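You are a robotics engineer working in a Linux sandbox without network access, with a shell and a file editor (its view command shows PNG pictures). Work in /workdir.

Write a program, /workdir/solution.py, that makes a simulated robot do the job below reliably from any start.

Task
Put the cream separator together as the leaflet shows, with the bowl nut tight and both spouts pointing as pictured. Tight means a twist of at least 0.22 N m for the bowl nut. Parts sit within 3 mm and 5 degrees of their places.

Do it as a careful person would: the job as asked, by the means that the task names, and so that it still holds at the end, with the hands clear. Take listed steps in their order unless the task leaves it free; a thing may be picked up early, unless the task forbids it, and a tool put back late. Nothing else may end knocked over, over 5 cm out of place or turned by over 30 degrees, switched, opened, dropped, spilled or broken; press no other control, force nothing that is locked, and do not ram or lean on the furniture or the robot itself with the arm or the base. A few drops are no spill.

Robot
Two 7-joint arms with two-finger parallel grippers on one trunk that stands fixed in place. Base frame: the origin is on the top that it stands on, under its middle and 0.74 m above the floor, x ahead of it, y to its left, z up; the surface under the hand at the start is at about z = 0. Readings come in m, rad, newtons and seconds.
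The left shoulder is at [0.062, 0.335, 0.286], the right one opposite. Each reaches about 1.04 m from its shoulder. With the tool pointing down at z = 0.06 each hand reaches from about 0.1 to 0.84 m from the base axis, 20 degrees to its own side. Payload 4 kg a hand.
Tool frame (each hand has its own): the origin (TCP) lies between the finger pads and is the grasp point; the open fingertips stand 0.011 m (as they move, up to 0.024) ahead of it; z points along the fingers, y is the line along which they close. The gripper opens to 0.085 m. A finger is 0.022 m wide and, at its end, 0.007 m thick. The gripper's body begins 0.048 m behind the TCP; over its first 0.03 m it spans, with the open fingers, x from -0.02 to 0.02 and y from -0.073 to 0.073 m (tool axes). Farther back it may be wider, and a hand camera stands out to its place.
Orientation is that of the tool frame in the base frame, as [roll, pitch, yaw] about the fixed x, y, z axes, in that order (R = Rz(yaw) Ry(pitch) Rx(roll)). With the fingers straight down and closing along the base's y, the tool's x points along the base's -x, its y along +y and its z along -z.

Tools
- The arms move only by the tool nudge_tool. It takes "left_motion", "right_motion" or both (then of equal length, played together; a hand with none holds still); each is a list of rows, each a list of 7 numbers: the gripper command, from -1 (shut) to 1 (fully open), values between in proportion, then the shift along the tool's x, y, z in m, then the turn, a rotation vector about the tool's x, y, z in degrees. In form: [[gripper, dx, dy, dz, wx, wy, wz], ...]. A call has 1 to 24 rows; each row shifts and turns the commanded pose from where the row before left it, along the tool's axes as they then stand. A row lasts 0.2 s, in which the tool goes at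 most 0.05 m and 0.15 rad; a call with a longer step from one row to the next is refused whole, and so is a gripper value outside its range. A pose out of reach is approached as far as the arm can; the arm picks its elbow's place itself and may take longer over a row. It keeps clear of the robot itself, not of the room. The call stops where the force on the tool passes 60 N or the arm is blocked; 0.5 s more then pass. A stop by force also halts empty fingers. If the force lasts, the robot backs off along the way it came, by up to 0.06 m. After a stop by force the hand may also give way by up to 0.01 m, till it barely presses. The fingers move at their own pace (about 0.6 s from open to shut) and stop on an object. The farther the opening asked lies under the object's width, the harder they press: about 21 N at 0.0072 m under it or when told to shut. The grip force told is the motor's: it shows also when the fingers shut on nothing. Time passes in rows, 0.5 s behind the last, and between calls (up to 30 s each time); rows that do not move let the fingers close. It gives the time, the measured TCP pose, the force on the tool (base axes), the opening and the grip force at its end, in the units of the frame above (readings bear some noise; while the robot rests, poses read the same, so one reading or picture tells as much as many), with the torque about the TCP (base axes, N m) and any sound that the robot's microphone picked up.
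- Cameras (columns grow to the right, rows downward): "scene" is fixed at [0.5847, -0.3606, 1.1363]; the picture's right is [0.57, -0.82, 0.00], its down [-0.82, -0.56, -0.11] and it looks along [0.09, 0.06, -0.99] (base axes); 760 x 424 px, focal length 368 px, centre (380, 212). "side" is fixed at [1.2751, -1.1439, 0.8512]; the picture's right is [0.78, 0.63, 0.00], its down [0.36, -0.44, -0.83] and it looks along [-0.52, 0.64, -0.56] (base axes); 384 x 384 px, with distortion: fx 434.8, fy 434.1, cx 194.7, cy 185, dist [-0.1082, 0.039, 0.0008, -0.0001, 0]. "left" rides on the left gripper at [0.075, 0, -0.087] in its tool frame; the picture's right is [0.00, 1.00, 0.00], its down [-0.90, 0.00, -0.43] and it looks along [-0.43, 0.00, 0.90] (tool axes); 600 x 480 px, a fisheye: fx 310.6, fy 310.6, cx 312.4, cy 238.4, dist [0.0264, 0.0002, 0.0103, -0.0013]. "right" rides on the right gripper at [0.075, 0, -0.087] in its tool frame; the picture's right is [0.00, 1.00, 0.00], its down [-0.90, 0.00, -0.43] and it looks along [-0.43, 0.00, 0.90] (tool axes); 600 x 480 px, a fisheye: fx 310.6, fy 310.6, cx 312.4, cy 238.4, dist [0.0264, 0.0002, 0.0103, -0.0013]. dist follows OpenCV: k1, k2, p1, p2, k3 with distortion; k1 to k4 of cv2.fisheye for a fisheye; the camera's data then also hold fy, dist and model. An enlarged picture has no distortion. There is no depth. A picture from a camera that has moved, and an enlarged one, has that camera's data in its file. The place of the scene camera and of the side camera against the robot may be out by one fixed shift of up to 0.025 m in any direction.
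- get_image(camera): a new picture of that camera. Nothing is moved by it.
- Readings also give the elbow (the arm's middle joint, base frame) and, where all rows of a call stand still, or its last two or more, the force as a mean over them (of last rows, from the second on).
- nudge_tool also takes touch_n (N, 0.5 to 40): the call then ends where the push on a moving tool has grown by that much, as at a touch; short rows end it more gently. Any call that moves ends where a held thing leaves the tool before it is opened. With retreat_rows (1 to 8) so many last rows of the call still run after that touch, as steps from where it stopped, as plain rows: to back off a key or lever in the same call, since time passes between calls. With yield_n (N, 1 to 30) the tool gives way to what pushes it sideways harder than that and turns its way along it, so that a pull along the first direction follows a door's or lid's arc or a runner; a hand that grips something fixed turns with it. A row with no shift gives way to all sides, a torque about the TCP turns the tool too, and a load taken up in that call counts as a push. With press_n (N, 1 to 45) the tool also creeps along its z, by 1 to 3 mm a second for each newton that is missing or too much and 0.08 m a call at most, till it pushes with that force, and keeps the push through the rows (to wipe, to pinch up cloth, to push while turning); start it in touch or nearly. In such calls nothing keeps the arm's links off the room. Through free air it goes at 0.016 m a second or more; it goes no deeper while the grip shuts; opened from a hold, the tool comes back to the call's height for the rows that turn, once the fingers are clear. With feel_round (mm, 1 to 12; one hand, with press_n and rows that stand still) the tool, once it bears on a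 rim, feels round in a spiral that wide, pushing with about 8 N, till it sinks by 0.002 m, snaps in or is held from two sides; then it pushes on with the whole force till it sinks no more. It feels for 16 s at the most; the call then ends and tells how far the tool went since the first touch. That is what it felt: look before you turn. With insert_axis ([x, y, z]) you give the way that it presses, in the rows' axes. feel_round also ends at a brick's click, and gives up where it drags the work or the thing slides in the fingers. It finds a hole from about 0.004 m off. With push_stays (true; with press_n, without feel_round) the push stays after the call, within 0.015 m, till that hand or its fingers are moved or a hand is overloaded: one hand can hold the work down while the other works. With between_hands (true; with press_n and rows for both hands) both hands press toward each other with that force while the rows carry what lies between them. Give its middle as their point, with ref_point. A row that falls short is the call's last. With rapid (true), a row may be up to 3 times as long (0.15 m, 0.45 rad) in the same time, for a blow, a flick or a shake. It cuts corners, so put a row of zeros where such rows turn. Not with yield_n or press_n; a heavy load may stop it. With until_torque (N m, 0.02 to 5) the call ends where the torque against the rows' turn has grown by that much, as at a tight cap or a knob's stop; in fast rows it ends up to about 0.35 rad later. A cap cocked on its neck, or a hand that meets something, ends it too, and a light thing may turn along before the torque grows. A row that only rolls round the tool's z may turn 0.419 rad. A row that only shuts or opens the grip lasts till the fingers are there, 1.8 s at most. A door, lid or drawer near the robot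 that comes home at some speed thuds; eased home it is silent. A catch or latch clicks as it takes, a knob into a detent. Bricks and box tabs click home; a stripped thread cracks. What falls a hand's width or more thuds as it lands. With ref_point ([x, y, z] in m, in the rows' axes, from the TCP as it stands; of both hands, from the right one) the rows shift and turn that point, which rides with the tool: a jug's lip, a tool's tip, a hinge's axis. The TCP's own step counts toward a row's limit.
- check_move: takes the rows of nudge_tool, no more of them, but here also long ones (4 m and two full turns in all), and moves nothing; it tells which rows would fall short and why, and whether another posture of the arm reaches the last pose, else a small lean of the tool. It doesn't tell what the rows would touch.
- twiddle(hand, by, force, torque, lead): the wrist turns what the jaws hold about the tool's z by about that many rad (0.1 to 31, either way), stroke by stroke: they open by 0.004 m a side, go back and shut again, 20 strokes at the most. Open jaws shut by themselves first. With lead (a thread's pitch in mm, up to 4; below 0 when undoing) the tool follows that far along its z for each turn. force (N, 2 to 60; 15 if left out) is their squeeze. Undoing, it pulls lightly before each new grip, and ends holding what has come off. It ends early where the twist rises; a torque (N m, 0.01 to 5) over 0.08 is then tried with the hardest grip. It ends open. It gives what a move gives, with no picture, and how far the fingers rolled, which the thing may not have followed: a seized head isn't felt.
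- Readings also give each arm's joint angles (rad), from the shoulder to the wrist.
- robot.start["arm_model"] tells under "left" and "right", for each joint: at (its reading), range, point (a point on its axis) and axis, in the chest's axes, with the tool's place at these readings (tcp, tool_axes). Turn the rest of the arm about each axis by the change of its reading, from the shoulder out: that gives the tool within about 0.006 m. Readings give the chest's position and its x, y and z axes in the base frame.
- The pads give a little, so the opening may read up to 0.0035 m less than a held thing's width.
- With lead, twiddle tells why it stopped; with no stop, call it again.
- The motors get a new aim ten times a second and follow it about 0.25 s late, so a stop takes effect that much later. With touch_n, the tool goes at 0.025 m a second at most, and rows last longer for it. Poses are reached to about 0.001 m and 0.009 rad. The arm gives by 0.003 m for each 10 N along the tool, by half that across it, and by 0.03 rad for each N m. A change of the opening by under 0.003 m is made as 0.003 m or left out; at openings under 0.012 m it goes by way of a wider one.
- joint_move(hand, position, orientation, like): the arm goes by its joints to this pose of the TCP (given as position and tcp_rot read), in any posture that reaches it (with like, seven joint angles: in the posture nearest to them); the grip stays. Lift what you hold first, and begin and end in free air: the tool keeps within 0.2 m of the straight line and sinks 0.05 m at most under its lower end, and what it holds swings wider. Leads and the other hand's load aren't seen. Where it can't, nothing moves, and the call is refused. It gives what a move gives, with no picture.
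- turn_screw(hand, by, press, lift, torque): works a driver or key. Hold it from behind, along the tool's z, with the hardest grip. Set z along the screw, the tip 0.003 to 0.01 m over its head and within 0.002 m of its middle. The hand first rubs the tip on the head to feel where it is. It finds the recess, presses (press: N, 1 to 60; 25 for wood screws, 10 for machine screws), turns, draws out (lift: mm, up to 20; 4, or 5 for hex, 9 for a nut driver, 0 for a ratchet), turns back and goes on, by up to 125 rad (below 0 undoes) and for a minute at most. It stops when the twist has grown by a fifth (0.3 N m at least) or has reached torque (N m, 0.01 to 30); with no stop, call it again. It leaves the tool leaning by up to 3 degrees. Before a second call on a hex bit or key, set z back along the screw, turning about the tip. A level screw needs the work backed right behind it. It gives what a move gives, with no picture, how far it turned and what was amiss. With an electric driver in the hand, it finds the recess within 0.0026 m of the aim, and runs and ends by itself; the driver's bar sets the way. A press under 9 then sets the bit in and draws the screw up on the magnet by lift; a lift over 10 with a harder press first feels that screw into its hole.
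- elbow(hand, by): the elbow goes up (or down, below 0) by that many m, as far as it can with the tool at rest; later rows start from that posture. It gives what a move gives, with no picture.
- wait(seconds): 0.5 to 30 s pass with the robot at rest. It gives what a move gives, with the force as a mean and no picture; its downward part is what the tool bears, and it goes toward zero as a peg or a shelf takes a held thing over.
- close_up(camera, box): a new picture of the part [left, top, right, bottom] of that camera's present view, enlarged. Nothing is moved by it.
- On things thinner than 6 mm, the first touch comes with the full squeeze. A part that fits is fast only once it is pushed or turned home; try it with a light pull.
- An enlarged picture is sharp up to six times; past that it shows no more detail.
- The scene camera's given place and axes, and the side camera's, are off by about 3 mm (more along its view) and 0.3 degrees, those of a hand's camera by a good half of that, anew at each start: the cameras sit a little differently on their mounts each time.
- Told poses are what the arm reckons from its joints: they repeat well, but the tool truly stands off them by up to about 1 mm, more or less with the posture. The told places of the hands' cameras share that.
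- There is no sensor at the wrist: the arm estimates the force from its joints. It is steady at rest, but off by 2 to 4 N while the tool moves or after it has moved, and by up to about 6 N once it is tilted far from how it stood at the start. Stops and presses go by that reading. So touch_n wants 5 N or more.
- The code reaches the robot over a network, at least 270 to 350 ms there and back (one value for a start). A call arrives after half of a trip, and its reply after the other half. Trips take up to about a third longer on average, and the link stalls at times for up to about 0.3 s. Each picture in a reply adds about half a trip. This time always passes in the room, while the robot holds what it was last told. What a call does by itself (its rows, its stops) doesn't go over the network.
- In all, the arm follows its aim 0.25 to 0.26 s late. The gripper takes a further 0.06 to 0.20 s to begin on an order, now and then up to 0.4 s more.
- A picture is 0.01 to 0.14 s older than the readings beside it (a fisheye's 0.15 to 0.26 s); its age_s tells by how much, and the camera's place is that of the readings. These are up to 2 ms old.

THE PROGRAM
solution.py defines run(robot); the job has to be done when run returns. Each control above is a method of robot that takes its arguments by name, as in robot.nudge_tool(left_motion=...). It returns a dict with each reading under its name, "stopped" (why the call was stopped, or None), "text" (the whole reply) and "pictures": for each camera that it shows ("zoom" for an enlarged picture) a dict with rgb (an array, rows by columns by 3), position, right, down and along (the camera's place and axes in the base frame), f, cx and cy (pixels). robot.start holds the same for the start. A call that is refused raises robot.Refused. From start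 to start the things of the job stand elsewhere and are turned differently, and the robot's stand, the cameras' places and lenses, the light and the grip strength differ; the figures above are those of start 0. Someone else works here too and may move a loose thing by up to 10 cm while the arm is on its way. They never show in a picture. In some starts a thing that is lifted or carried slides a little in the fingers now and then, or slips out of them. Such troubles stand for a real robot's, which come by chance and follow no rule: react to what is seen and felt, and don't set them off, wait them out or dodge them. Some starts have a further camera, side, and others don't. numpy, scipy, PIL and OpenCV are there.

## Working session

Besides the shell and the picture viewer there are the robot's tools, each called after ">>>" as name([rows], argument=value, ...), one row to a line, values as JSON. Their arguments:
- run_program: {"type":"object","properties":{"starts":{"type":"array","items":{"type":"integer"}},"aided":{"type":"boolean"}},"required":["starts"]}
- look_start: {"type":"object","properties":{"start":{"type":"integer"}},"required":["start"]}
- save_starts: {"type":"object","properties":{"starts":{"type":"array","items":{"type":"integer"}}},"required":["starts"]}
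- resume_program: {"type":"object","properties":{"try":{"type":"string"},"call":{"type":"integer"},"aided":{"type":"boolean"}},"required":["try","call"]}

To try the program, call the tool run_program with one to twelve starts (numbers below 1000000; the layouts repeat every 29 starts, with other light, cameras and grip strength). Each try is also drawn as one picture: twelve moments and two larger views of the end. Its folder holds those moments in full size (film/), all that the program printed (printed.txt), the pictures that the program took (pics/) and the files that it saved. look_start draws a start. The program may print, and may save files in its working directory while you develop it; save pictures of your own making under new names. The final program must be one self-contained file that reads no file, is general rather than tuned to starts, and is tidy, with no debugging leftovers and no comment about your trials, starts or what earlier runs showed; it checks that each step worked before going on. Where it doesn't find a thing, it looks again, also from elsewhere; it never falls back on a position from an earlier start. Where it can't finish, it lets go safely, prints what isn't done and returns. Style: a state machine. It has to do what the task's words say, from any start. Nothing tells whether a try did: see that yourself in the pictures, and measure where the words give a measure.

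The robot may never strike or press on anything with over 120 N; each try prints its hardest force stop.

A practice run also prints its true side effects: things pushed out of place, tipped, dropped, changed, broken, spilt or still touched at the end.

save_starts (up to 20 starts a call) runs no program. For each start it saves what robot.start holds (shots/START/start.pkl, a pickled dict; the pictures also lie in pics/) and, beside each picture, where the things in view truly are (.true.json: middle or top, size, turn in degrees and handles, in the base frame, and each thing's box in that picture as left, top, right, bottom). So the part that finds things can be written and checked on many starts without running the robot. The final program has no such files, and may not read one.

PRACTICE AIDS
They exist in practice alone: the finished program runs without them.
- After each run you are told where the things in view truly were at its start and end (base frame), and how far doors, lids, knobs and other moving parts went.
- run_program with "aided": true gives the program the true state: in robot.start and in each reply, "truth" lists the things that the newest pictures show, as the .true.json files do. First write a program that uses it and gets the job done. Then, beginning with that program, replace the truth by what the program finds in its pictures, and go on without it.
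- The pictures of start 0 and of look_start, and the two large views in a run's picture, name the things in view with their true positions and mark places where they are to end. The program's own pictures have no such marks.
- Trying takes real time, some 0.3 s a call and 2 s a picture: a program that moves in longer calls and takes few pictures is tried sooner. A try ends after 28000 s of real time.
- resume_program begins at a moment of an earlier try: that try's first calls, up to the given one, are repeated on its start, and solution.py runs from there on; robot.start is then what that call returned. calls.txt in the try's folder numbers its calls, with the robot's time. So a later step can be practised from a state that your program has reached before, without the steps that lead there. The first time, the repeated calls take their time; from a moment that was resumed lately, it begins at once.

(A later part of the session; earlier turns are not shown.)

```bash
cd /workdir && cat src/e_job.py
```

```text
# ----------------------------------------------------------- state machine

PARKS = {"right": (np.array([0.48, -0.50, 0.36]), attitude(135)), "left": (np.array([0.40, 0.40, 0.36]), attitude(135))}
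POSTURES = {"right": [0.53, 0.33, 1.13, 1.45, -0.3, 1.55, -2.56], "left": [0.36, 0.66, -0.38, 0.99, 0.23, 1.53, 2.46]}
LOOKOUTS = [("right", -0.62), ("right", -0.41), ("right", -0.19), ("left", 0.0), ("left", 0.21)]
MEETING = np.array([0.42, 0.0, 0.28])   # where a part passes from hand to hand
YAWS = range(15, 276, 15)
LEANING_YAWS = range(240, 271, 15)      # these keep a leaning hand's wrist bent
DIP = 0.1           # slope at which the gasket goes on, its far side first
PLAY = 0.6 * MM     # how far a part may be set off the middle of the one below
NUT_TORQUE = 0.35
THREAD_PITCH = 2.0
PATIENCE = 9        # how often a state may be entered for one part


class State(Enum):
    PREPARE = auto()
    SURVEY = auto()
    CALIBRATE = auto()
    CHOOSE = auto()
    SEARCH = auto()
    LOCATE = auto()
    APPROACH = auto()
    LOOSEN = auto()
    PICK = auto()
    SET_DOWN = auto()
    HAND_OVER = auto()
    TAKE_BACK = auto()
    CARRY = auto()
    ALIGN = auto()
    INSERT = auto()
    TIGHTEN = auto()
    RELEASE = auto()
    VERIFY = auto()
    NUDGE = auto()
    RECOVER = auto()
    GIVE_UP = auto()
    FINISH = auto()
    END = auto()


@dataclass
class Grasp:
    """How a hand takes a part, and its yaw when it puts the part down."""
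    hand: Hand
    yaw: float
    final_yaw: float
    side: int = 0           # which stretch of a wall
    aligned: bool = False   # the fingers point along the part's axis, not straight down


class Assembly:
    """The job. Each state is a method of its name that gives the next state."""

    def __init__(self, robot):
        self.robot = robot
        self.right, self.left = Hand(robot, "right"), Hand(robot, "left")
        self.hand = self.right
        self.loose, self.built = [], []
        self.spots = []         # flat places on which parts have stood
        self.pegs = []
        self.index = 0          # the step at hand
        self.part = self.grasp = None
        self.held = None        # the part's pose in the tool's frame
        self.key = None         # the bearing of its tube from the hand's yaw
        self.failed = None      # the state that was interrupted
        self.tries = Counter()
        self.bad_grasps = []

    def run(self, state=State.PREPARE):
        while state is not State.END:
            self.tries[state] += 1
            if self.tries[State.GIVE_UP] > 4:
                break
            if self.tries[state] > PATIENCE:
                self.tries[State.GIVE_UP] += 1
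                state = State.GIVE_UP
            try:
                state = getattr(self, state.name.lower())()
            except (Interrupted, self.robot.Refused):
                self.failed, state = self.failed if state is State.RECOVER else state, State.RECOVER
        missing = [step.name for step in STEPS[self.index:]]
        print("Not done: " + ", ".join(missing) if missing else "The separator is assembled.")

    # -- what is where

    @property
    def step(self):
        step, part = STEPS[self.index], self.part
        if step.shape is GASKET and part in self.loose:
            return LOOSENING if abs(part.pose.foot[2] - LEVELS[2]) < 2 * MM and part.pose.tilt < 5 else step
        return step

    @property
    def stand(self):
        return self.built[0]

    @property
    def guide(self):
        return next(part for part in self.built if part.shape is self.step.guide)

    @property
    def post(self):
        """The bowl's post, which hides some of each part that is put over it."""
        return [(part.shape, part.pose) for part in self.built if part.shape is BOTTOM]

    @property
    def wanted(self):
        """How many parts of each shape should still lie about."""
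        return Counter([STAND] * (not self.built) + [step.shape for step in STEPS[self.index:]])

    def obstacles(self, but=None):
        """Points all over the things on the table, but for one part and the peg under it."""
        pegs = [peg for peg in self.pegs if not but or apart(peg.mean(0), but.pose.foot) > 0.015]
        return np.vstack([np.zeros(3), *pegs, *(part.points() for part in self.built + self.loose if part is not but)])

    def on_axis(self, height):
        """The place over the guide at a height (mm) above the table, a little toward the stand's middle."""
        guide, middle = self.guide.pose.foot, self.stand.pose.foot
        return at_height(guide + (middle - guide) * PLAY / max(apart(guide, middle), PLAY), height * MM)

    def hover(self):
        """The place of the held part's foot just above all that is built."""
        seat = self.on_axis(0)
        return at_height(seat, headroom(self.obstacles(), seat, self.part.extent + 0.02) + self.margin())

    def margin(self):
        """How far the held part's foot is kept above things, which allows for it to slide in the fingers."""
        return 0.012 + max(self.held_pose().along(self.part.shape.height)[2] - self.hand.lowest, 0.002)

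    def held_pose(self):
        return Pose(self.hand.place + self.hand.axes @ self.held.foot, self.hand.axes @ self.held.axis)

    def pinch(self, pose):
        """The point at which the pads hold the part, when that is at a pose."""
        across = self.hand.axes[:, 1]
        outward = self.grasp.side * unit(across - pose.axis * (across @ pose.axis))
        return pose.along((self.step.tips + 3.5) * MM) + self.step.wall * MM * outward

    def is_held_wrong(self):
        """Whether the part lies crosswise or upside down in the fingers."""
        return self.part.shape in FALLS and self.held.axis[2] > -0.5

    def is_held_askew(self):
        """Whether the hand would have to tip too far to hold the part upright."""
        place, axes = self.pose_for(np.zeros(3))
        return Pose(place, -axes[:, 2]).tilt > abs(self.step.lean) + (7 if self.step.shape is NUT else 20)

    def is_on_stand(self, part):
        return apart(part.pose.foot, self.stand.pose.foot) < 0.02

    def shortfall(self):
        """How far the held part is above the end of its way."""
        return self.held_pose().foot[2] - (self.step.seat + self.step.short) * MM

    def is_seated(self, pose):
        step = self.step
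        rise = pose.foot[2] - step.seat * MM
        lowest = -1.9 * MM if step.shape is DISC and self.tries[State.RECOVER] else -7 * MM
        return (pose.support > 0.45 and apart(pose.foot, self.guide.pose.foot) < 3 * MM and rise > lowest
                and rise + step.shape.radius * np.sin(np.radians(pose.tilt)) < 4.5 * MM)

    def tube_error(self, turned):
        return wrap(self.stand.turn + self.step.tube - turned)

    # -- moving about

    def use(self, hand):
        if hand is not self.hand:
            self.fly(*PARKS[self.hand.side])
            self.hand = hand

    def fly(self, place, axes):
        """Takes the working hand to a pose, over everything on the way."""
        hand, points = self.hand, self.obstacles()
        pace = 0.025 if self.held else 0.04
        way, levels = hand.way([(place, axes)], pace), []
        for point, frame in way:
            levels.append(headroom(points, point, 0.075 if frame[2, 2] < -0.9 else 0.16) + 0.044)
            if self.held:
                foot = point + frame @ self.held.foot
                lift = headroom(points, foot, self.part.extent + 0.02) + self.margin() - foot[2]
                levels[-1] = max(levels[-1], point[2] + lift)
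        levels = np.minimum(np.maximum.accumulate(levels), np.maximum.accumulate(levels[::-1])[::-1])
        stops = [(at_height(point, max(point[2], level)), frame) for (point, frame), level in zip(way, levels)]
        hand.travel(*stops[int(levels[0] < hand.place[2]):], (place, axes), pace=pace)

    def rise(self):
        """Takes the working hand straight up, out of what is around it."""
        hand = self.hand
        level = max(headroom(self.obstacles(), hand.place, 0.055) + 0.04, hand.place[2] + 0.02)
        hand.follow(hand.way([(at_height(hand.place, min(level, 0.42)), hand.axes)], 0.012))

    def let_go(self):
        self.held = None
        self.hand.grip((self.step.width + 11) * MM)
        self.rise()
        self.hand.opening = FULLY_OPEN

    def grasp_pose(self, pose, grasp):
        """The pose of the TCP for taking the present step's part, which is at a pose."""
        step, frame, axes = self.step, swing(UP, pose.axis), attitude(grasp.yaw)
        if pose.fallen:
            tips = pose.along(FALLS[step.shape].right * MM) - 6 * MM * UP
        else:
            tips = pose.along(step.tips * MM) + grasp.side * step.wall * MM * frame @ axes[:, 1]
        if step.lean:
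            axes = attitude(grasp.yaw, step.lean - np.clip(np.degrees(pose.axis @ heading(grasp.yaw)), -12, 12))
        elif grasp.aligned:
            axes = frame @ axes
        corner = np.array([np.sign(step.lean) * PAD_WIDTH / 2, 0, fingertips(step.width * MM)])
        return tips - axes @ corner, axes

    def pose_for(self, foot):
        """The pose of the TCP that puts the held part upright, with its foot at a place."""
        axes = attitude(self.grasp.final_yaw, self.step.lean)
        axis = unit(UP - DIP * self.grasp.side * axes[:, 1]) if self.step.lean else UP
        axes = swing(axes @ self.held.axis, axis) @ axes
        return foot - axes @ self.held.foot, axes

    def grasps(self, hand):
        """The ways in which a hand might take the part, with its wrist within range."""
        step, pose = self.step, self.part.pose
        if pose.fallen and pose.tilt < 135:
            yaws = bearing(pose.axis) + np.array([0, 180, 360])
        else:
            yaws = LEANING_YAWS if step.shape is GASKET else YAWS
        aslant = pose.tilt > 4 and not pose.fallen
        for yaw, side, aligned in product(yaws, (1, -1) if step.wall else (0,), {aslant, False}):
            final = 250 if step.lean else yaw
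            if step.tube is not None and hand is self.right:
                final = wrap(yaw + self.tube_error(self.part.turn) - 145) + 145
            if YAWS[0] <= min(yaw, final) and max(yaw, final) <= YAWS[-1] and (hand is self.right or not pose.fallen):
                yield Grasp(hand, yaw, final, side, aligned)

    def plan(self, hand):
        """The hand's grasp of the part with the most room, among those that it can bring where the part has to go."""
        pose, others, options = self.part.pose, self.obstacles(self.part), []
        fetched = self.free_spot() - pose.foot + 0.13 * UP if hand is self.left else np.zeros(3)
        for grasp in self.grasps(hand):
            place, axes = self.grasp_pose(pose, grasp)
            if hand.reaches(place + 0.08 * UP, axes) and hand.reaches(place + fetched, axes):
                yaw, final, slope = grasp.yaw, grasp.final_yaw, pose.axis @ attitude(grasp.yaw)[:, 1]
                merit = (min(clearance(others, place, axes, (self.step.width + 16) * MM), 0.012)
                         - 0.1 * (grasp.side * slope if grasp.side else abs(slope))
                         + 0.005 * grasp.aligned
                         - 0.006 * sum(abs(yaw - bad.yaw) < 25 for bad in self.bad_grasps)
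                         - 0.003 * sum(bad.aligned == grasp.aligned for bad in self.bad_grasps)
                         - 1e-4 * max(abs(yaw - 145), abs(final - 145), 95)
                         - 2e-5 * (abs(final - 180) + abs(final - yaw)))
                options.append((merit, grasp))
        return max(options, key=lambda option: option[0], default=(0, None))[1]

    def free_spot(self):
        """A flat place within the right hand's reach, with the most room for the part."""
        part, others = self.part, self.obstacles(self.part)

        def room(spot):
            own = part.points() - part.pose.foot + spot.pose.foot
            return min(np.hypot(*(others - point)[:, :2].T).min() for point in own)

        def is_taken(spot):
            return any(apart(spot.top, other.top) < other.shape.radius for other in self.loose if other is not part)

        spots = [spot for spot in self.spots if spot.shape.radius >= min(part.shape.radius - 0.01, 0.05)
                 and not is_taken(spot) and self.right.reaches(spot.pose.along(0.12), DOWN)]
        return max(spots, key=room, default=part).pose.foot

    def pass_to(self, taker, place, axes, width):
        """The other hand comes in along its fingers and takes the held part, and the working hand draws back."""
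        giver, pose = self.hand, self.held_pose()
        taker.opening = width + 16 * MM
        taker.travel((place - 0.11 * axes[:, 2], axes))
        taker.travel((place - 0.04 * axes[:, 2], axes), pace=0.02)
        taker.close_in(place, axes)
        if not taker.shut_on(width):
            raise Interrupted("the other hand missed the part")
        self.hand, self.held, taker.hold = taker, taker.relative(pose), taker.width
        giver.draw_back(MEETING)

    # -- looking

    def picture_of(self, part, margin):
        size = np.hypot(part.shape.radius, part.shape.height / (2 if part.pose.fallen else 3))
        return self.hand.view(part.middle, 1.1 * size + margin)

    def measure_tube(self, part, spread=180):
        """Measures the bearing of a spout's tube; tells whether it showed."""
        return measure_turn(self.picture_of(part, part.extent - part.shape.radius), part, spread=spread)

    def look_at(self, part, yaw, distance=0.14, margin=8 * MM):
        """Goes above a part and takes a picture of it."""
        axes = attitude(yaw)
        place = self.hand.stance(part.top, axes, max(distance, 2.0 * part.extent))
        place[2] = max(place[2], headroom(self.obstacles(), place, 0.075) + 0.044)
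        self.fly(place, axes)
        return self.picture_of(part, margin)

    def scan(self, lookout, yaw, dropped=None):
        """What may be seen of the wanted parts on a stretch of the table, and of a shape that may have been dropped."""
        (side, y), seen = lookout, []
        self.use(self.right if side == "right" else self.left)
        self.fly(self.hand.stance(np.array([0.55, y, 0]), attitude(yaw), 0.42, 5), attitude(yaw))
        for centre in np.array([(0.45, y, 0.02), (0.65, y, 0.02)]):
            view = self.hand.view(centre, 0.17)
            seen += sightings(view, self.wanted) + dropped_sightings(view, dropped, centre)
        return seen

    def look_round(self, lost, yaw):
        """What may be seen of a part, standing or fallen, round about the place where it was last."""
        centre, axes = at_height(lost.pose.foot, 0.02), attitude(yaw)
        self.use(self.right if self.right.reaches(self.right.stance(centre, axes, 0.34, 5), axes) else self.left)
        self.fly(self.hand.stance(centre, axes, 0.34, 5), axes)
        view = self.hand.view(centre, 0.16)
        return sightings(view, {lost.shape: self.wanted[lost.shape]}) + dropped_sightings(view, lost.shape, centre)
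< truncated lines 318-459 >
... if self.tries[State.PICK] else None)
            self.loose = sort_out(seen, self.wanted, self.built)
            if number + 1 >= round_ and sum(part.shape is lost.shape for part in self.loose) == self.wanted[lost.shape]:
                return State.CHOOSE
        if self.tries[State.CARRY] and not self.tries[State.VERIFY]:
            return State.VERIFY
        return State.CHOOSE if round_ < 5 else State.GIVE_UP

    def locate(self):
        """Goes above the part, measures it and decides how to take it."""
        step, part = self.step, self.part
        self.grasp = self.plan(self.right) or self.plan(self.left)
        if not self.grasp:
            return State.SEARCH
        self.use(self.grasp.hand)
        hand, axes = self.hand, attitude(self.grasp.yaw)
        hand.opening = FULLY_OPEN
        height = 0.045 + 0.6 * step.wall * MM + 0.015 * min(self.tries[State.SEARCH], 2)
        over = part.middle + 0.01 * UP if part.pose.fallen else part.top
        self.fly(over + height * UP + self.grasp.side * step.wall * MM * axes[:, 1], axes)
        if not self.measure(part):
            return State.SEARCH
        self.grasp = self.plan(hand)
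        return State.APPROACH if self.grasp else State.LOCATE

    def approach(self):
        """Lowers the open fingers round the part, and checks that it is between them."""
        step, part, hand = self.step, self.part, self.hand
        place, axes = self.grasp_pose(part.pose, self.grasp)
        hand.opening = min((step.width + 14) * MM, FULLY_OPEN)
        above = place + UP * (part.shape.height - step.tips * MM + 0.012)
        if hand.is_at(above, axes, 0.08, 17):
            hand.travel((at_height(above, max(above[2], hand.place[2] - 0.01)), axes), (above, axes))
        else:
            self.fly(above, axes)
        hand.settle(above, axes, 2 * MM)
        hand.close_in(place, axes)
        if self.tries[State.APPROACH] % 3:
            view = self.picture_of(part, 5 * MM)
            pose = view.fit(part.shape, [part.pose], reach=6 * MM, depth=0, slack=2 * MM, lean=3.0)
            if pose.support < 0.35 or apart(pose.foot, part.pose.foot) > 3.5 * MM:
                self.rise()
                return State.LOCATE
        return State.LOOSEN if step is LOOSENING else State.PICK

    def loosen(self):
        """The gasket is too soft to carry by its outside, and its peg fills it. It is
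        raised and set down off the peg's middle, which lays a stretch of its wall free."""
        part, hand = self.part, self.hand
        aside = hand.axes[:, 1]
        tipping, pivot = turn(np.cross(UP, aside), 9), part.pose.foot + 22 * MM * aside
        hand.grip(57.5 * MM)
        raised, axes = pivot + tipping @ (hand.place - pivot) - 0.3 * MM * UP, tipping @ hand.axes
        for place in (raised, raised + 5.7 * MM * aside - 2 * MM * UP):
            hand.follow(hand.way([(place, axes)], 3 * MM))
        hand.grip(FULLY_OPEN)
        part.pose = Pose(part.pose.foot + 6 * MM * aside - 0.5 * MM * UP, tipping @ UP)
        return State.LOCATE

    def pick(self):
        """Shuts the fingers, checks their opening and lifts the part."""
        step, part, hand = self.step, self.part, self.hand
        if not hand.shut_on(step.width * MM):
            self.let_go()
            self.bad_grasps.append(self.grasp)
            return State.LOCATE
        self.held, hand.hold = hand.relative(part.pose), hand.width
        self.held.foot[1] -= (self.pinch(part.pose) - hand.place) @ hand.axes[:, 1]
        self.key = part.turn - hand.yaw
        self.loose.remove(part)
        if part.shape is NUT and self.is_on_stand(part) and self.shortfall() < 2 * MM:
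            return State.TIGHTEN
        hand.travel((hand.place + 0.03 * UP, hand.axes), pace=0.008)
        return State.CARRY

    def set_down(self):
        """Sets the held part down where it came from, or else on a flat place near the right hand."""
        hand, part = self.hand, self.part
        foot = self.free_spot() if hand is self.left or part.pose.tilt > 12 else part.pose.foot
        self.grasp.final_yaw = self.grasp.yaw
        if self.is_held_wrong():
            place, axes = foot + 0.02 * UP, attitude(180)
        else:
            place, axes = self.grasp_pose(Pose(foot), self.grasp) if self.is_held_askew() else self.pose_for(foot)
        self.fly(place + 0.04 * UP, axes)
        hand.feel(place - 5 * MM * UP, 2.5 * MM)
        part.pose = self.held_pose() if self.is_held_wrong() else Pose(foot)
        self.loose.append(part)
        self.let_go()
        return State.CHOOSE

    def hand_over(self):
        """The part has fallen over. The left hand takes it from the side, with its wrist ready to roll it upright."""
        fall, axes = FALLS[self.part.shape], attitude(180)
        self.fly(MEETING + 0.015 * UP, axes)
        pose = self.measure_held()
        if pose.support < 0.35:
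            return State.SET_DOWN
        self.held = self.right.relative(pose)
        axes = turn([0, 1, 0], np.degrees(np.arctan2(pose.axis[0], pose.axis[2]))) @ sideways(pose.axis[0] > 0)
        place = pose.along(fall.left * MM) - (fingertips(fall.width * MM) - 9 * MM) * axes[:, 2]
        self.pass_to(self.left, place, axes, fall.width * MM)
        return State.TAKE_BACK

    def take_back(self):
        """The left hand rolls the part upright, and the right hand takes it from above."""
        self.left.travel((at_height(self.left.place, MEETING[2]), sideways(self.held.axis[0] > 0)))
        self.grasp = Grasp(self.right, 180, 180)
        self.pass_to(self.right, *self.grasp_pose(self.held_pose(), self.grasp), self.step.width * MM)
        self.left.travel(PARKS["left"])
        return State.CARRY

    def carry(self):
        """Takes the part above the stand and measures where it has to go."""
        step, hand = self.step, self.hand
        if self.is_held_wrong():
            return State.HAND_OVER if hand is self.right else State.TAKE_BACK
        if hand is self.left:
            return State.SET_DOWN
        if step.tube is not None:
            self.grasp.final_yaw += self.tube_error(self.key + self.grasp.final_yaw)
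        place, axes = self.pose_for(self.hover())
        if step.wall and not step.lean:
            place = at_height(hand.stance(self.guide.top, axes, 0.2, 6), place[2] + 0.01)
        self.fly(place, axes)
        if not self.measure_guide() and self.follow_stand():
            return State.CARRY
        return State.ALIGN

    def align(self):
        """Measures how the part sits in the fingers, and sets it upright above its place. One that
        hardly shows is taken anew; if it then shows no better, it is placed as it was taken."""
        step, hand = self.step, self.hand
        if step.wall and not step.lean:
            place, axes = self.pose_for(self.hover())
            hand.travel((at_height(place, hand.place[2]), axes), pace=0.02)
        pose = self.measure_held()
        if pose.support > 0.35:
            self.held = hand.relative(pose)
        elif self.tries[State.SET_DOWN] % 2 == 0:
            return State.SET_DOWN
        seen = Part(step.shape, self.held_pose(), self.key + hand.yaw)
        if step.tube is not None and self.measure_tube(seen, spread=6):
            self.key = seen.turn - hand.yaw
            self.grasp.final_yaw += self.tube_error(self.key + self.grasp.final_yaw)
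        if self.is_held_askew():
            return State.SET_DOWN
        hand.travel(self.pose_for(self.hover()), pace=0.02)
        return State.INSERT

    def insert(self):
        """Lowers the part by touch. If it stops short, it is eased in, or else lifted and measured again."""
        step, hand = self.step, self.hand
        gate, axes = self.pose_for(self.on_axis(step.gate + 4))
        end = self.pose_for(self.on_axis(step.seat + step.short))[0]
        if step.shape is GASKET:
            self.hook_on(gate, end, axes)
        elif not hand.feel(gate):
            hand.settle(gate, axes, 0.6 * MM)
            hand.feel(end - 0.02 * UP, 2 * MM)
        if self.shortfall() > 4 * MM and not step.wall:
            self.ease_in(end - 7 * MM * UP)
        if self.shortfall() > 4 * MM:
            hand.travel((at_height(hand.place, self.pose_for(self.hover())[0][2]), hand.axes), pace=0.012)
            return State.CARRY if self.tries[State.INSERT] % 3 else State.SET_DOWN
        return State.TIGHTEN if step.shape is NUT else State.RELEASE

    def hook_on(self, gate, end, axes):
        """Lowers the gasket's far side behind the bowl's spigot, and draws it up against that."""
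        hand, near = self.hand, self.grasp.side * unit(at_height(axes[:, 1], 0))
        if not hand.feel(gate - 1.5 * MM * near):
            hand.settle(gate - 1.5 * MM * near, axes, 0.6 * MM)
            hand.feel(end - 1.5 * MM * near, 2 * MM)
            hand.settle(at_height(end + 0.7 * MM * near, hand.place[2]), axes, 0.6 * MM)

    def ease_in(self, end):
        """Feels round for the opening. The bowl bottom is turned until its square socket drops onto the spindle."""
        hand = self.hand
        for roll in (2.2, 2.2, 0, -2.2, -2.2) if self.step.shape is BOTTOM else (0,):
            if self.shortfall() > 4 * MM:
                if roll:
                    hand.play([hand.row(rotation=(0, 0, roll))] * 24, press_n=6, until_torque=0.15)
                else:
                    hand.play([hand.row()] * 3, press_n=10, feel_round=3)
                hand.feel(at_height(hand.place, end[2]), 2 * MM)

    def tighten(self):
        """Screws the nut down until its twist has risen to the torque."""
        hand = self.hand
        hand.hold = None
        for _ in range(6):
            stop = hand.read(self.robot.twiddle(hand=hand.side, by=31, lead=THREAD_PITCH, torque=NUT_TORQUE))
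            if "torque asked for" in stop:
                return State.RELEASE
        self.let_go()
        return State.GIVE_UP

    def release(self):
        self.part.pose = Pose(self.on_axis(self.step.seat))
        self.loose.append(self.part)
        self.let_go()
        return State.VERIFY

    def verify(self):
        """Checks that the part sits in its place. One that sits askew is taken off again."""
        step, part = self.step, self.part
        self.use(self.right)
        seat, found = Pose(self.on_axis(step.seat)), []
        if part not in self.loose:
            self.loose.append(part)
        first = float(np.clip(self.hand.yaw, 60, 240))
        for yaw in (first, first + (80 if first < 160 else -80)):
            part.pose = seat
            view = self.look_at(part, yaw)
            pose = view.fit(part.shape, [seat], reach=8 * MM, depth=12 * MM, lean=5.0, behind=self.post)
            pose.support = credit(view, part.shape, pose)
            if pose.support < 0.6 or not self.is_seated(pose):
                higher, span = self.on_axis((step.seat + step.gate) / 2), (step.gate - step.seat + 10) * MM
                askew = view.fit_tipped(part.shape, Pose(higher), higher, 12 * MM, span / 2, behind=self.post)
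                askew.support = credit(view, part.shape, askew)
                pose = askew if askew.support > pose.support + 0.1 else pose
            part.pose = pose
            pointing = step.tube is None or (self.measure_tube(part) and abs(self.tube_error(part.turn)) < 3)
            if self.is_seated(pose) and pointing:
                part.pose = Pose(at_height(pose.foot, step.seat * MM))
                self.loose.remove(part)
                self.built.append(part)
                self.index += 1
                self.tries.clear()
                self.bad_grasps.clear()
                return State.CHOOSE
            found.append(pose)
        part.pose = likeliest(found)
        disc_below = step.shape is DISC and part.pose.foot[2] < (step.seat - 1.9) * MM
        if part.pose.support < 0.45 or disc_below:
            return State.SEARCH
        return State.NUDGE if step.shape is GASKET else State.LOCATE

    def nudge(self):
        """A gasket hangs askew on the bowl's spigot. The shut fingers push its low side toward the middle."""
        hand, pose, seat = self.hand, self.part.pose, self.on_axis(self.step.seat + 1)
        low, others, options = bearing(pose.foot - seat + 0.02 * pose.axis), self.obstacles(self.part), []
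        for aside in range(-60, 61, 15):
            outward, axes = heading(low + aside), attitude(wrap(low + aside - 145, 180) + 145)
            end = seat + (GASKET.radius - 1 * MM + PAD_WIDTH / 2) * outward + fingertips(0) * UP
            start = end + (apart(pose.foot, seat) + 4 * MM) * outward - 1.5 * MM * UP
            options.append((min(clearance(others, start, axes, 0), 2 * MM) - 1e-5 * abs(aside), start, end, axes))
        _, start, end, axes = max(options, key=lambda option: option[0])
        hand.opening = 0.0
        self.fly(start + 0.025 * UP, axes)
        if not hand.feel(start):
            hand.settle(start, axes, 0.6 * MM)
        if hand.is_at(start, axes, 2.5 * MM, 3):
            hand.feel(end, 1 * MM)
            hand.travel((hand.place + 3 * MM * unit(start - end) + 0.012 * UP, axes), pace=0.006)
        self.rise()
        hand.opening = FULLY_OPEN
        return State.VERIFY

    def recover(self):
        """After a move that ended early: draws back and tries again, or looks for a part that has slipped out."""
        hand = self.hand
        if self.failed in (State.HAND_OVER, State.TAKE_BACK):
            (self.left if hand is self.right else self.right).draw_back(MEETING)
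            if hand is self.right:
                self.left.travel(PARKS["left"])
        if self.held and not hand.hold:
            self.bad_grasps += [self.grasp] * (self.failed is State.PICK)
            self.part.pose = self.held_pose()
            self.let_go()
            return State.VERIFY if self.is_on_stand(self.part) else State.SEARCH
        self.rise()
        if self.held:
            return self.failed if self.failed in (State.SET_DOWN, State.GIVE_UP) else State.CARRY
        hand.opening = FULLY_OPEN
        if self.tries[State.RECOVER] % 3 == 0:
            self.unwind(hand)
        if self.failed in (State.LOCATE, State.APPROACH, State.LOOSEN, State.PICK, State.SET_DOWN):
            self.bad_grasps.append(self.grasp)
            return State.VERIFY if self.is_on_stand(self.part) else State.CHOOSE
        return State.VERIFY if self.failed in (State.RELEASE, State.NUDGE) else self.failed

    def give_up(self):
        """Puts down what is in the hand: on a free place or, failing that, on what is under it."""
        if self.held and self.tries[State.GIVE_UP] < 3:
            self.set_down()
        elif self.held:
            self.hand.feel(at_height(self.hand.place, 0.03))
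            self.let_go()
        return State.FINISH

    def finish(self):
        """Takes the hand clear of the work."""
        self.fly(*PARKS[self.hand.side])
        return State.END


def run(robot):
    Assembly(robot).run()
```

```bash
cd /workdir && sed -n 316,462p src/e_job.py
```

```text
        view = self.hand.view(centre, 0.16)
        return sightings(view, {lost.shape: self.wanted[lost.shape]}) + dropped_sightings(view, lost.shape, centre)

    def measure(self, part):
        """Measures a loose part anew from where the hand is; tells whether it was there."""
        shape, view = part.shape, self.picture_of(part, 12 * MM)
        pose = view.fit(shape, [part.pose], reach=12 * MM, depth=15 * MM, lean=3.0, behind=self.post)
        if shape is GASKET or pose.support < 0.7:
            tipped = view.fit_tipped(shape, Pose(part.pose.foot), part.pose.foot, 12 * MM, 14 * MM, 40, self.post)
            pose = likeliest([pose, tipped])
        if shape in FALLS and pose.support < 0.7:
            fallen = view.fit(shape, fallen_poses(shape, part.middle), 12 * MM, 10 * MM, slack=0.01, lean=10.0)
            pose = max(pose, fallen, key=lambda pose: credit(view, shape, pose))
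        level, flat = LEVELS[np.abs(LEVELS - pose.foot[2]).argmin()], pose
        if abs(level - pose.foot[2]) < 3 * MM and pose.tilt < 3:
            flat = view.fit(shape, [Pose(at_height(pose.foot, level))], 2 * MM, 0, slack=0.3 * MM, lean=0.3)
            flat = Pose(at_height(flat.foot, level), support=flat.support)
        if max(credit(view, shape, pose), credit(view, shape, flat)) < 0.45:
            return False
        pose = flat if flat.support > pose.support - 0.15 else pose
        part.pose = pose
        if shape in SPOUTS:
            self.measure_tube(part)
        return True

    def measure_held(self):
        """The pose of the part in the fingers, in which it may have drooped, slid or tipped."""
        shape, told = self.part.shape, self.held_pose()
        seen, pinch = Part(shape, told), self.pinch(told)
        view = self.picture_of(seen, 6 * MM)
        if self.step.lean:
            return likeliest([view.fit(shape, [told], 2 * MM, 0, slack=0.02, lean=10.0, pinch=pinch),
                              view.fit_tipped(shape, told, pinch, 5 * MM, 0, pinch=pinch)])
        pose = view.fit(shape, [told], reach=6 * MM, slack=2 * MM, lean=3.0)
        if pose.support > 0.62:
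            return pose
        view = self.picture_of(seen, 20 * MM)
        slides = [Pose(told.along(-slide), told.axis) for slide in np.arange(0, self.margin(), 8 * MM)]
        slid = view.fit(shape, slides, reach=8 * MM, lean=5.0)
        tipped = view.fit_tipped(shape, told, pinch, 15 * MM, 15 * MM)
        if tipped.support > max(pose.support, slid.support) + 0.12:
            return tipped
        return slid if slid.support > pose.support + 0.12 else pose

    def measure_guide(self):
        """Measures the part that the held one is centred on; tells whether it showed."""
        guide = self.guide
        behind = [(part.shape, part.pose) for part in self.built if part is not guide]
        behind.append((self.part.shape, self.held_pose()))
        view = self.hand.view(guide.top, guide.shape.radius + 0.012)
        pose = view.fit(guide.shape, [guide.pose], reach=1.5 * MM, depth=0, slack=1.5 * MM, lean=0.5, behind=behind)
        if pose.support > 0.5:
            guide.pose = pose
        return pose.support > 0.3

    def follow_stand(self):
        """Looks for the stand round about its last place; tells whether it has been moved."""
        guide = self.guide
        self.hand.travel((at_height(self.hand.place, max(self.hand.place[2], guide.top[2] + 0.16)), self.hand.axes))
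        view = self.hand.view(guide.top, 0.16)
        pose = view.fit(guide.shape, [guide.pose], reach=0.11, depth=0.02, slack=1.5 * MM, lean=0.5)
        moved = pose.support > 0.5 and apart(pose.foot, guide.pose.foot) > 2 * MM
        if moved:
            shift = at_height(pose.foot - guide.pose.foot, 0)
            for part in self.built:
                part.pose = replace(part.pose, foot=part.pose.foot + shift)
        return moved

    # -- states

    def prepare(self):
        """Raises both hands and brings the arms into the postures that the work needs."""
        for hand in (self.right, self.left):
            hand.lift()
            if abs(hand.joints[6] - POSTURES[hand.side][6]) > 2 or self.tries[State.PREPARE] > 1:
                self.unwind(hand)
        self.left.travel(PARKS["left"])
        return State.SURVEY

    def unwind(self, hand):
        """Brings an arm back into its working posture."""
        hand.lift()
        hand.read(self.robot.joint_move(hand=hand.side, position=at_height(PARKS[hand.side][0], 0.40).tolist(),
                                        orientation=[np.pi, 0, np.pi], like=POSTURES[hand.side]))

    def survey(self):
        """Finds the stand and the parts."""
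        yaw = 90 if self.tries[State.SURVEY] % 2 else 180
        seen = [sighting for lookout in LOOKOUTS for sighting in self.scan(lookout, yaw)]
        self.built = sort_out(seen, Counter([STAND]), [])
        if not self.built:
            return State.SURVEY
        self.loose = sort_out(seen, self.wanted, self.built)
        self.spots = [Part(part.shape, Pose(at_height(part.pose.foot, LEVELS[1]))) for part in self.loose
                      if not part.is_pegged]
        self.pegs = [peg_under(part) for part in self.loose if part.is_pegged]
        return State.CALIBRATE

    def calibrate(self):
        """Looks at the stand from four sides, which tells how the camera sits on the right hand."""
        self.use(self.right)
        stand, seen = self.stand, []
        for yaw, distance in ((20, 0.18), (110, 0.18), (190, 0.29), (270, 0.18)):
            view = self.look_at(stand, yaw, distance)
            pose = view.fit(STAND, [stand.pose], reach=0.01, lean=0.3)
            if pose.support > 0.4:
                seen.append((view, pose.along(STAND.height)))
        if len(seen) < 3:
            self.built = []
            return State.SURVEY
        self.right.mount += solve_mount(seen, STAND.height)
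        for yaw in (270, 225, 180):
            view = self.look_at(stand, yaw, 0.2, margin=0.05)
            pose = view.fit(STAND, [stand.pose], reach=0.01, lean=0.3)
            if pose.support > 0.4:
                stand.pose = pose
                if measure_turn(view, stand):
                    return State.CHOOSE
        return State.CALIBRATE

    def choose(self):
        """Chooses the part for the step at hand."""
        if self.index == len(STEPS):
            return State.FINISH
        if self.hand.joints[5] < 0:
            self.unwind(self.hand)
        shape = STEPS[self.index].shape
        parts = [part for part in self.loose if part.shape is shape]
        self.part = min(parts, key=lambda part: apart(part.pose.foot, self.stand.pose.foot),
                        default=Part(shape, Pose(self.stand.pose.foot)))
        return State.LOCATE if parts else State.SEARCH

    def search(self):
        """Looks for a part that isn't where it was: first near there, then all over the table, then from elsewhere."""
        lost, round_ = self.part, self.tries[State.SEARCH]
        self.loose = [part for part in self.loose if part is not lost]
        yaw = 135 if round_ % 2 else 200
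        near = sort_out(self.look_round(lost, yaw), Counter([lost.shape]), self.built + self.loose)
        if near and round_ % 3:
            self.loose += near
            return State.CHOOSE
        seen = [(0.5, part) for part in self.loose + near]
        for number, lookout in enumerate(sorted(LOOKOUTS, key=lambda lookout: abs(lookout[1] - lost.pose.foot[1]))):
            seen += self.scan(lookout, 90 if round_ % 2 else 180, lost.shape if self.tries[State.PICK] else None)
            self.loose = sort_out(seen, self.wanted, self.built)
            if number + 1 >= round_ and sum(part.shape is lost.shape for part in self.loose) == self.wanted[lost.shape]:
                return State.CHOOSE
```

```bash
cd /workdir && cat src/b_parts.py src/c_hand.py
```

```text
# ------------------------------------------------------------------- parts

def vessel(height, inside):
    """Cross-section of a part with a skirt, that stacks on the rim of the one below."""
    return [(55, 0), (58, 0), (58, 12), (53.8, 12), (53.8, height), (51.8, height), *inside, (55, 10)]


STAND = Shape([(0, 60), (54, 60), (54, 81.5), (48.8, 81.5), (48.8, 70), (12, 70), (12, 75.5), (0, 75.5)],
              rings=[(53.6, 81.5), (48.8, 81.5), (11.8, 75.5)], colour="red", patches=[(30, 70), (51, 81.5)])
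BOTTOM = Shape([(0, 0), (31, 0), (31, 7), (25, 7), (25, 14), (23.5, 15), (8, 15), (8, 85), (6.4, 87), (0, 87)],
               rings=[(30.6, 7), (23.4, 15.2), (25, 14), (6.4, 86.8), (31, 1)], walls=[(8, 22, 72)],
               colour="steel", patches=[(17, 15)])
GASKET = Shape([(25.7, 0), (30.5, 0), (30.5, 4), (25.7, 4)],
               rings=[(30.4, 3.5), (26, 3.4), (25.6, 0.6), (30.4, 0.6)], colour="black", patches=[(28.2, 4)])
DISTRIBUTOR = Shape([(8.6, 0), (23.5, 0), (23.5, 2), (14, 12.4), (10.8, 12.4), (10.8, 42.5), (9.6, 44.5), (8.6, 44.5)],
                    rings=[(23.4, 2.2), (14, 12.4), (8.6, 44.4), (9.6, 44.5)], walls=[(10.8, 16, 40)],
                    colour="brass", patches=[(19, 7)])
DISC = Shape([(22, 0), (24.5, 0), (24.5, 1.7), (14.4, 12), (11.4, 12), (11.4, 10.5)],
             rings=[(24.4, 1.7), (14.4, 12), (11.4, 12)], colour="steel", patches=[(19.5, 6.8)],
             fallen=Shape([(24.5, 0), (24.5, 1.7), (14.4, 12), (11.4, 12), (11.4, 10), (14.5, 10)],
                          rings=[(24.3, 0.8), (14.5, 9.7), (11.4, 10.3)], colour="steel", patches=[(19, 4)]))
COPPER = Shape([(22, 0), (24.5, 0), (24.5, 2), (14.5, 12.5), (14.5, 24.7), (11.4, 24.7), (11.4, 10.5)],
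               rings=[(24.4, 2), (14.4, 24.7), (11.4, 24.7)], colour="copper", patches=[(19.5, 7.3)])
HOOD = Shape([(26, 0), (30, 0), (30, 34), (18.6, 47.6), (18.6, 57.4), (8.6, 57.4), (8.6, 54), (15, 54), (15, 46),
              (26, 33)],
             rings=[(8.6, 57.4), (17.8, 57.4), (29.8, 33.8), (29.8, 0.8)], walls=[(29.9, 4, 30)],
             colour="steel", patches=[(13, 57.4), (24, 41.2)])
NUT = Shape([(8.4, 0), (17, 0), (17, 13), (15.8, 14.2), (8.4, 14.2)],
            rings=[(8.45, 14.1), (15.9, 14.1), (8.4, 0.3), (16.9, 1.2)], colour="brass", patches=[(12, 14.2)])
SKIM = Shape(vessel(46, [(51.8, 13), (38, 13), (34.7, 30.3), (32.8, 30.3), (35, 10)]),
             rings=[(51.5, 45.1), (53.3, 45.1), (34.6, 29.1), (32.8, 30.2), (57.3, 10.5)],
             colour="blue", patches=[(44, 13), (51.8, 38)])
CREAM = Shape(vessel(60, [(51.6, 12), (36, 12), (24, 34.8), (21.8, 34.8), (34, 10)]),
              rings=[(51.3, 60), (53, 60), (23.9, 34.2), (21.7, 34.2), (57.6, 1)],
              colour="cream", patches=[(44, 12), (51.6, 50)])
CHAMBER = Shape(vessel(36, [(51.8, 11.5), (26, 11.5), (26, 15.3), (24, 15.3), (24, 11.5), (3.7, 11.5), (3.7, 10)]),
                rings=[(52, 34.6), (53.1, 35.7), (3.8, 10.3), (24, 14.6), (25.8, 14.2), (56.6, 10.4)],
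                colour="steel", patches=[(38, 11.5)])
FLOAT = Shape([(0, 0), (22, 0), (22, 11), (6, 11), (6, 23), (0, 23)],
              rings=[(21.7, 11), (5.9, 22), (21.9, 3)], walls=[(6, 13, 21)], colour="white", patches=[(15, 11)])
TANK = Shape([(55, 0), (58, 0), (58, 12), (76.5, 35), (76.5, 69.6), (73.5, 69.6), (73.5, 36), (54, 11.5), (10.2, 11.5),
              (10.2, 31), (8, 31), (6, 25), (6, 10), (55, 10)],
             rings=[(73.5, 69.6), (76.5, 69.6), (54, 11.5), (10.2, 31), (8, 31)], colour="steel", patches=[(35, 11.5)])
PLUG = Shape([(0, 0), (5, 0), (5, 63), (11, 63), (11, 77), (8, 80), (0, 80)],
             rings=[(10.8, 76.2), (10.7, 62.8)], walls=[(11, 64, 75), (5, 22, 55)], colour="dark",
             patches=[(9.8, 78.2)],
             fallen=Shape([(0, 0), (4.8, 0), (4.8, 60), (8, 60), (11, 63), (11, 77), (8, 80), (0, 80)],
                          rings=[(4, 0), (8, 80)], colour="yellow", patches=[(4.8, 15), (4.8, 30), (4.8, 45)],
                          walls=[(4.7, 3, 20), (4.7, 22, 39), (4.7, 41, 58), (10.8, 64, 69), (10.8, 71, 76)]))

# Straight edges of the stand's base plate, with its front (away from the crank) along x.
PLATE = np.array([[(61.7, -62, 7), (61.7, 62, 7)], [(56, 67.8, 7), (-78, 67.8, 7)], [(56, -67.8, 7), (-78, -67.8, 7)],
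                  [(-84, -62, 7), (-84, -45, 7)], [(-84, 62, 7), (-84, 45, 7)]]) * MM
# The tops of its spindle, its gear housing and its crank.
GEARS = np.array([(0, 0, 96)] + [(x, y, 100) for x in (-55, -70, -85) for y in (-42, -20, 0, 20, 42)]
                 + [(x, y, 95) for x in (-95, -120, -150) for y in (-45, 0, 45)]) * MM
# The middle line of a spout's tube.
TUBE = np.array([(62, 0, 20.5), (104, 0, 14)]) * MM
TUBE_RADIUS = 7.5 * MM


def tube_edges(eye):
    """The two sides of a spout's tube as the eye sees them, with the tube along x."""
    side = unit(np.cross(TUBE[1] - TUBE[0], eye - TUBE[0])) * TUBE_RADIUS
    return np.array([TUBE + side, TUBE - side])


COLOURS = {
    "red": lambda red, blue, light: red > 0.45,
    "copper": lambda red, blue, light: red > max(0.35, -0.7 * blue) and blue < -0.3,
    "brass": lambda red, blue, light: red < -0.7 * blue and blue < -0.25,
    "yellow": lambda red, blue, light: blue < -0.7,
    "steel": lambda red, blue, light: red < 0.45 and blue > -0.7,
    "white": lambda red, blue, light: red < 0.4 and blue > -0.5 and light > 4.2,
    "cream": lambda red, blue, light: red < 0.4 and blue < -0.1,
    "blue": lambda red, blue, light: blue > red + 0.1,
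    "dark": lambda red, blue, light: red < 0.45 and light - 3 * blue < 4.7,
    "black": lambda red, blue, light: red < 0.45 and blue > -0.6 and light < 4.7,
}


@dataclass(frozen=True)
class Step:
    """One picture of the leaflet. Heights are those of the part's foot above the table, in mm."""
    name: str
    shape: Shape
    seat: float             # where it ends
    gate: float             # where it begins to fit closely
    guide: Shape = STAND    # what it is centred on
    width: float = 0.0      # thickness between the pads
    tips: float = 0.0       # height of the fingertips above its foot
    wall: float = 0.0       # radius of the wall, for a part that is taken by its wall
    lean: float = 0.0       # degrees by which the hand leans to pass the bowl's post
    tube: float = None      # degrees from the stand's front to the spout's tube
    short: float = 0.0      # how far above its seat the hand's straight way ends


LOOSENING = Step("gasket", GASKET, 83, 92, width=61, tips=-2.5)
STEPS = [
    Step("bowl bottom", BOTTOM, 76.3, 96, width=16, tips=28),
    Step("gasket", GASKET, 83, 92, width=5.5, tips=-1.5, wall=28, lean=-50, short=7.5),
    Step("distributor", DISTRIBUTOR, 90.3, 163, width=21.6, tips=17),
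    *[Step(f"cone disc {n + 1}", DISC, 94 + 3.25 * n, 135, width=49, tips=-3, short=4) for n in range(6)],
    Step("top disc", COPPER, 113.3, 135, width=29, tips=14.5),
    Step("hood", HOOD, 86.8, 125, width=60, tips=18),
    Step("bowl nut", NUT, 144, 163, width=34, tips=3, short=11.6),
    Step("skim milk spout", SKIM, 73.9, 82, width=3, tips=34, wall=52.7, tube=-55),
    Step("cream spout", CREAM, 112.2, 120, SKIM, width=3, tips=42, wall=52.5, tube=55),
    Step("float chamber", CHAMBER, 163.7, 172, CREAM, width=3, tips=19, wall=52.7),
    Step("float", FLOAT, 174.6, 179, CHAMBER, width=12, tips=13),
    Step("tank", TANK, 190.3, 200, CHAMBER, width=4, tips=46, wall=75),
    Step("plug", PLUG, 203, 223, TANK, width=22, tips=62),
]


@dataclass(frozen=True)
class Fall:
    """How a part lies when it has fallen over, and at which heights on it (mm) the hands take it then."""
    tilts: tuple
    step: float     # degrees between two guesses of its axis
    right: float
    left: float
    width: float    # its thickness where the left hand takes it


FALLS = {DISC: Fall((180, 168, 156), 12, right=1, left=1, width=49), PLUG: Fall((86,), 4, right=70, left=29, width=10)}


# ------------------------------------------------------------------- hands

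DOWN = np.diag([-1.0, 1.0, -1.0])
FULLY_OPEN = 85 * MM
PAD_WIDTH = 22 * MM
CAMERA_IN_TOOL = np.array([0.075, 0.0, -0.087])
SHOULDERS = {"right": np.array([0.062, -0.335, 0.286]), "left": np.array([0.062, 0.335, 0.286])}


def attitude(yaw, lean=0.0):
    """Tool axes with the fingers down and the camera facing yaw; lean raises the camera's gaze."""
    return turn(UP, yaw) @ DOWN @ turn([0, 1, 0], -lean)


def sideways(camera_up):
    """Tool axes with the fingers pointing to the right."""
    return attitude(90, -90) if camera_up else attitude(270, 90)


def tip_and_yaw(axes):
    """Tool axes as a tipping of the fingers (rotation vector) and a yaw within the wrist's range."""
    tip = swing(-UP, axes[:, 2])
    return Rotation.from_matrix(tip).as_rotvec(), wrap(bearing(-(tip.T @ axes)[:, 0]) - 137) + 137


def fingertips(width):
    """How far the fingertips stand ahead of the TCP at an opening."""
    return np.interp(width / MM, [16, 34, 49, 61, 85], [24.0, 23.0, 21.0, 18.4, 11.0]) * MM


def gripper_boxes(width):
    """The gripper at an opening as boxes in the tool's frame: six for the fingers, four for the body."""
    w, tip = width / 2 / MM, fingertips(width) / MM
    finger = [((-11, w, tip - 38), (11, w + 8, tip)),
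              ((-14, w, tip - 46), (14, w + 22, tip - 34)),
              ((-18, w, tip - 62), (18, w + 33, tip - 44))]
    body = [((-20, 0, -110), (20, 62 + w / 4, tip - 68)), ((-20, -62 - w / 4, -110), (20, 0, tip - 68)),
            ((-45, -45, -340), (45, 45, -76)), ((60, -16, -110), (92, 16, -72))]
    return np.array(finger + [((a, -e, c), (d, -b, f)) for (a, b, c), (d, e, f) in finger] + body) * MM


class Interrupted(Exception):
    """A move ended early, or the hand lost what it held."""


class Hand:
    """One arm with its gripper and its camera."""

    def __init__(self, robot, side):
        self.robot, self.side = robot, side
        self.mount = np.zeros(6)
        self.opening = FULLY_OPEN
        self.hold = None    # the width of what the fingers hold
        self.read(robot.start)
        self.lens = robot.start["pictures"][side]
        self.lens_axes = self.axes.T @ np.array([self.lens[k] for k in ("right", "down", "along")]).T

    def read(self, reply):
        """Takes over the readings of a reply; gives the reason if the call was stopped."""
        self.place = np.array(reply[f"{self.side}_position"], float)
        self.axes = Rotation.from_euler("xyz", reply[f"{self.side}_tcp_rot"]).as_matrix()
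        self.width = reply[f"{self.side}_width"]
        self.joints = np.array(reply[f"{self.side}_joint angles"], float)
        stop = reply.get("stopped") or ""
        if self.hold and ("left the tool" in stop or self.width < max(self.hold - 4 * MM, self.hold / 2)):
            self.hold = None
            raise Interrupted("the part left the fingers")
        return stop

    @property
    def yaw(self):
        return tip_and_yaw(self.axes)[1]

    @property
    def lowest(self):
        """The height of the fingertips."""
        return self.place[2] + self.axes[2, 2] * fingertips(self.width)

    def reaches(self, place, axes):
        return np.linalg.norm(place - 0.31 * axes[:, 2] - SHOULDERS[self.side]) < 0.71

    def is_at(self, place, axes, within, degrees):
        twist = np.degrees(Rotation.from_matrix(self.axes.T @ axes).magnitude())
        return np.linalg.norm(place - self.place) < within and twist < degrees

    def relative(self, pose):
        """A pose in the tool's frame."""
        return Pose((pose.foot - self.place) @ self.axes, pose.axis @ self.axes)

    def row(self, shift=(0, 0, 0), rotation=(0, 0, 0)):
        return [2 * self.opening / FULLY_OPEN - 1, *map(float, shift), *map(float, rotation)]

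    def play(self, rows, **options):
        return self.read(self.robot.nudge_tool(**{f"{self.side}_motion": rows}, **options))

    def way(self, stops, pace):
        """Poses (place, axes) that lead from the present one through the stops, up to pace metres apart."""
        poses = [(self.place, self.axes)]
        for goal, goal_axes in stops:
            start, (tip, yaw), (goal_tip, goal_yaw) = poses[-1][0], tip_and_yaw(poses[-1][1]), tip_and_yaw(goal_axes)
            angle = np.hypot(np.radians(goal_yaw - yaw), np.linalg.norm(goal_tip - tip))
            count = int(max(np.linalg.norm(goal - start) / pace, angle / 0.13)) + 1
            for share in np.arange(1, count + 1) / count:
                tipping = Rotation.from_rotvec(tip + share * (goal_tip - tip)).as_matrix()
                poses.append((start + share * (goal - start), tipping @ attitude(yaw + share * (goal_yaw - yaw))))
        return poses

    def follow(self, poses, **options):
        """Moves along poses; gives the reason if it didn't get to their end."""
        for first in range(0, len(poses) - 1, 24):
            leg = poses[first:first + 25]
            rows = [self.row((goal - place) @ axes, Rotation.from_matrix(axes.T @ goal_axes).as_rotvec(degrees=True))
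                    for (place, axes), (goal, goal_axes) in zip(leg, leg[1:])]
            stop = self.play(rows, **options)
            if stop or not self.is_at(*leg[-1], 10 * MM, 6):
                return stop or "out of reach"
        return ""

    def travel(self, *stops, pace=0.04):
        """Moves through free air."""
        stop = self.follow(self.way([*stops, stops[-1]], pace))
        if stop:
            raise Interrupted(stop)

    def lift(self):
        """Goes straight up, well above all things, as far as it gets."""
        if self.place[2] < 0.37:
            self.follow(self.way([(at_height(self.place, 0.38), self.axes)], 0.04))

    def settle(self, place, axes, within):
        """Corrects the pose until the readings are there."""
        for _ in range(3):
            if not self.is_at(place, axes, within, 1.0):
                self.travel((place, axes), pace=0.02)

    def feel(self, place, pace=4.5 * MM, force=6.0):
        """Moves to a place unless it touches something; tells whether it did."""
        return bool(self.follow(self.way([(place, self.axes)], pace), touch_n=force))

    def close_in(self, place, axes):
        """Goes the last stretch to a grasp, by touch."""
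        if not self.feel(place):
            self.settle(place, axes, 1.2 * MM)
        if not self.is_at(place, axes, 4 * MM, 3):
            raise Interrupted("something is in the fingers' way")

    def draw_back(self, point):
        """Opens the fingers and draws them back until they are well clear of a point."""
        self.grip(self.opening or self.width + 14 * MM)
        ahead = self.axes[:, 2]
        self.follow(self.way([(self.place - max(0.11 - (point - self.place) @ ahead, 0) * ahead, self.axes)], 0.012))

    def shut_on(self, width):
        """Shuts the fingers; tells whether they hold something of about this width."""
        self.grip(0)
        return max(width - 5 * MM, 1.5 * MM) < self.width < width + 5 * MM

    def grip(self, opening):
        self.opening, self.hold = float(min(opening, FULLY_OPEN)), None
        self.play([self.row()])

    def stance(self, target, axes, distance, slant=15.0):
        """The place from which the camera sees the target at a distance, slant degrees off the tool's z."""
        return target - axes @ (CAMERA_IN_TOOL + distance * turn([0, 1, 0], -slant) @ UP)

    def view(self, centre, radius):
        """An enlarged picture of what lies within the radius of a point."""
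        place, axes = self.place, self.axes
        right, down, along = (axes @ self.lens_axes).T
        camera = Camera({**self.lens, "position": place + axes @ CAMERA_IN_TOOL,
                         "right": right, "down": down, "along": along}, self.mount)
        uv = camera.pixels(centre + radius * np.vstack([camera.axes.T[:2], -camera.axes.T[:2]]))
        side = int(np.clip(np.ptp(uv, axis=0).max(), 90, camera.size.min()))
        corner = np.clip((uv.min(0) + uv.max(0) - side) / 2, 0, camera.size - side).astype(int)
        reply = self.robot.close_up(camera=self.side, box=[*corner.tolist(), *(corner + side).tolist()])
        fingers = gripper_boxes(self.width)[:6] + np.array([-1.5 * MM, 1.5 * MM])[:, None]
        return View(reply["pictures"]["zoom"], self.mount,
                    lambda points, eye: in_boxes((points - place) @ axes, (eye - place) @ axes, fingers))
```

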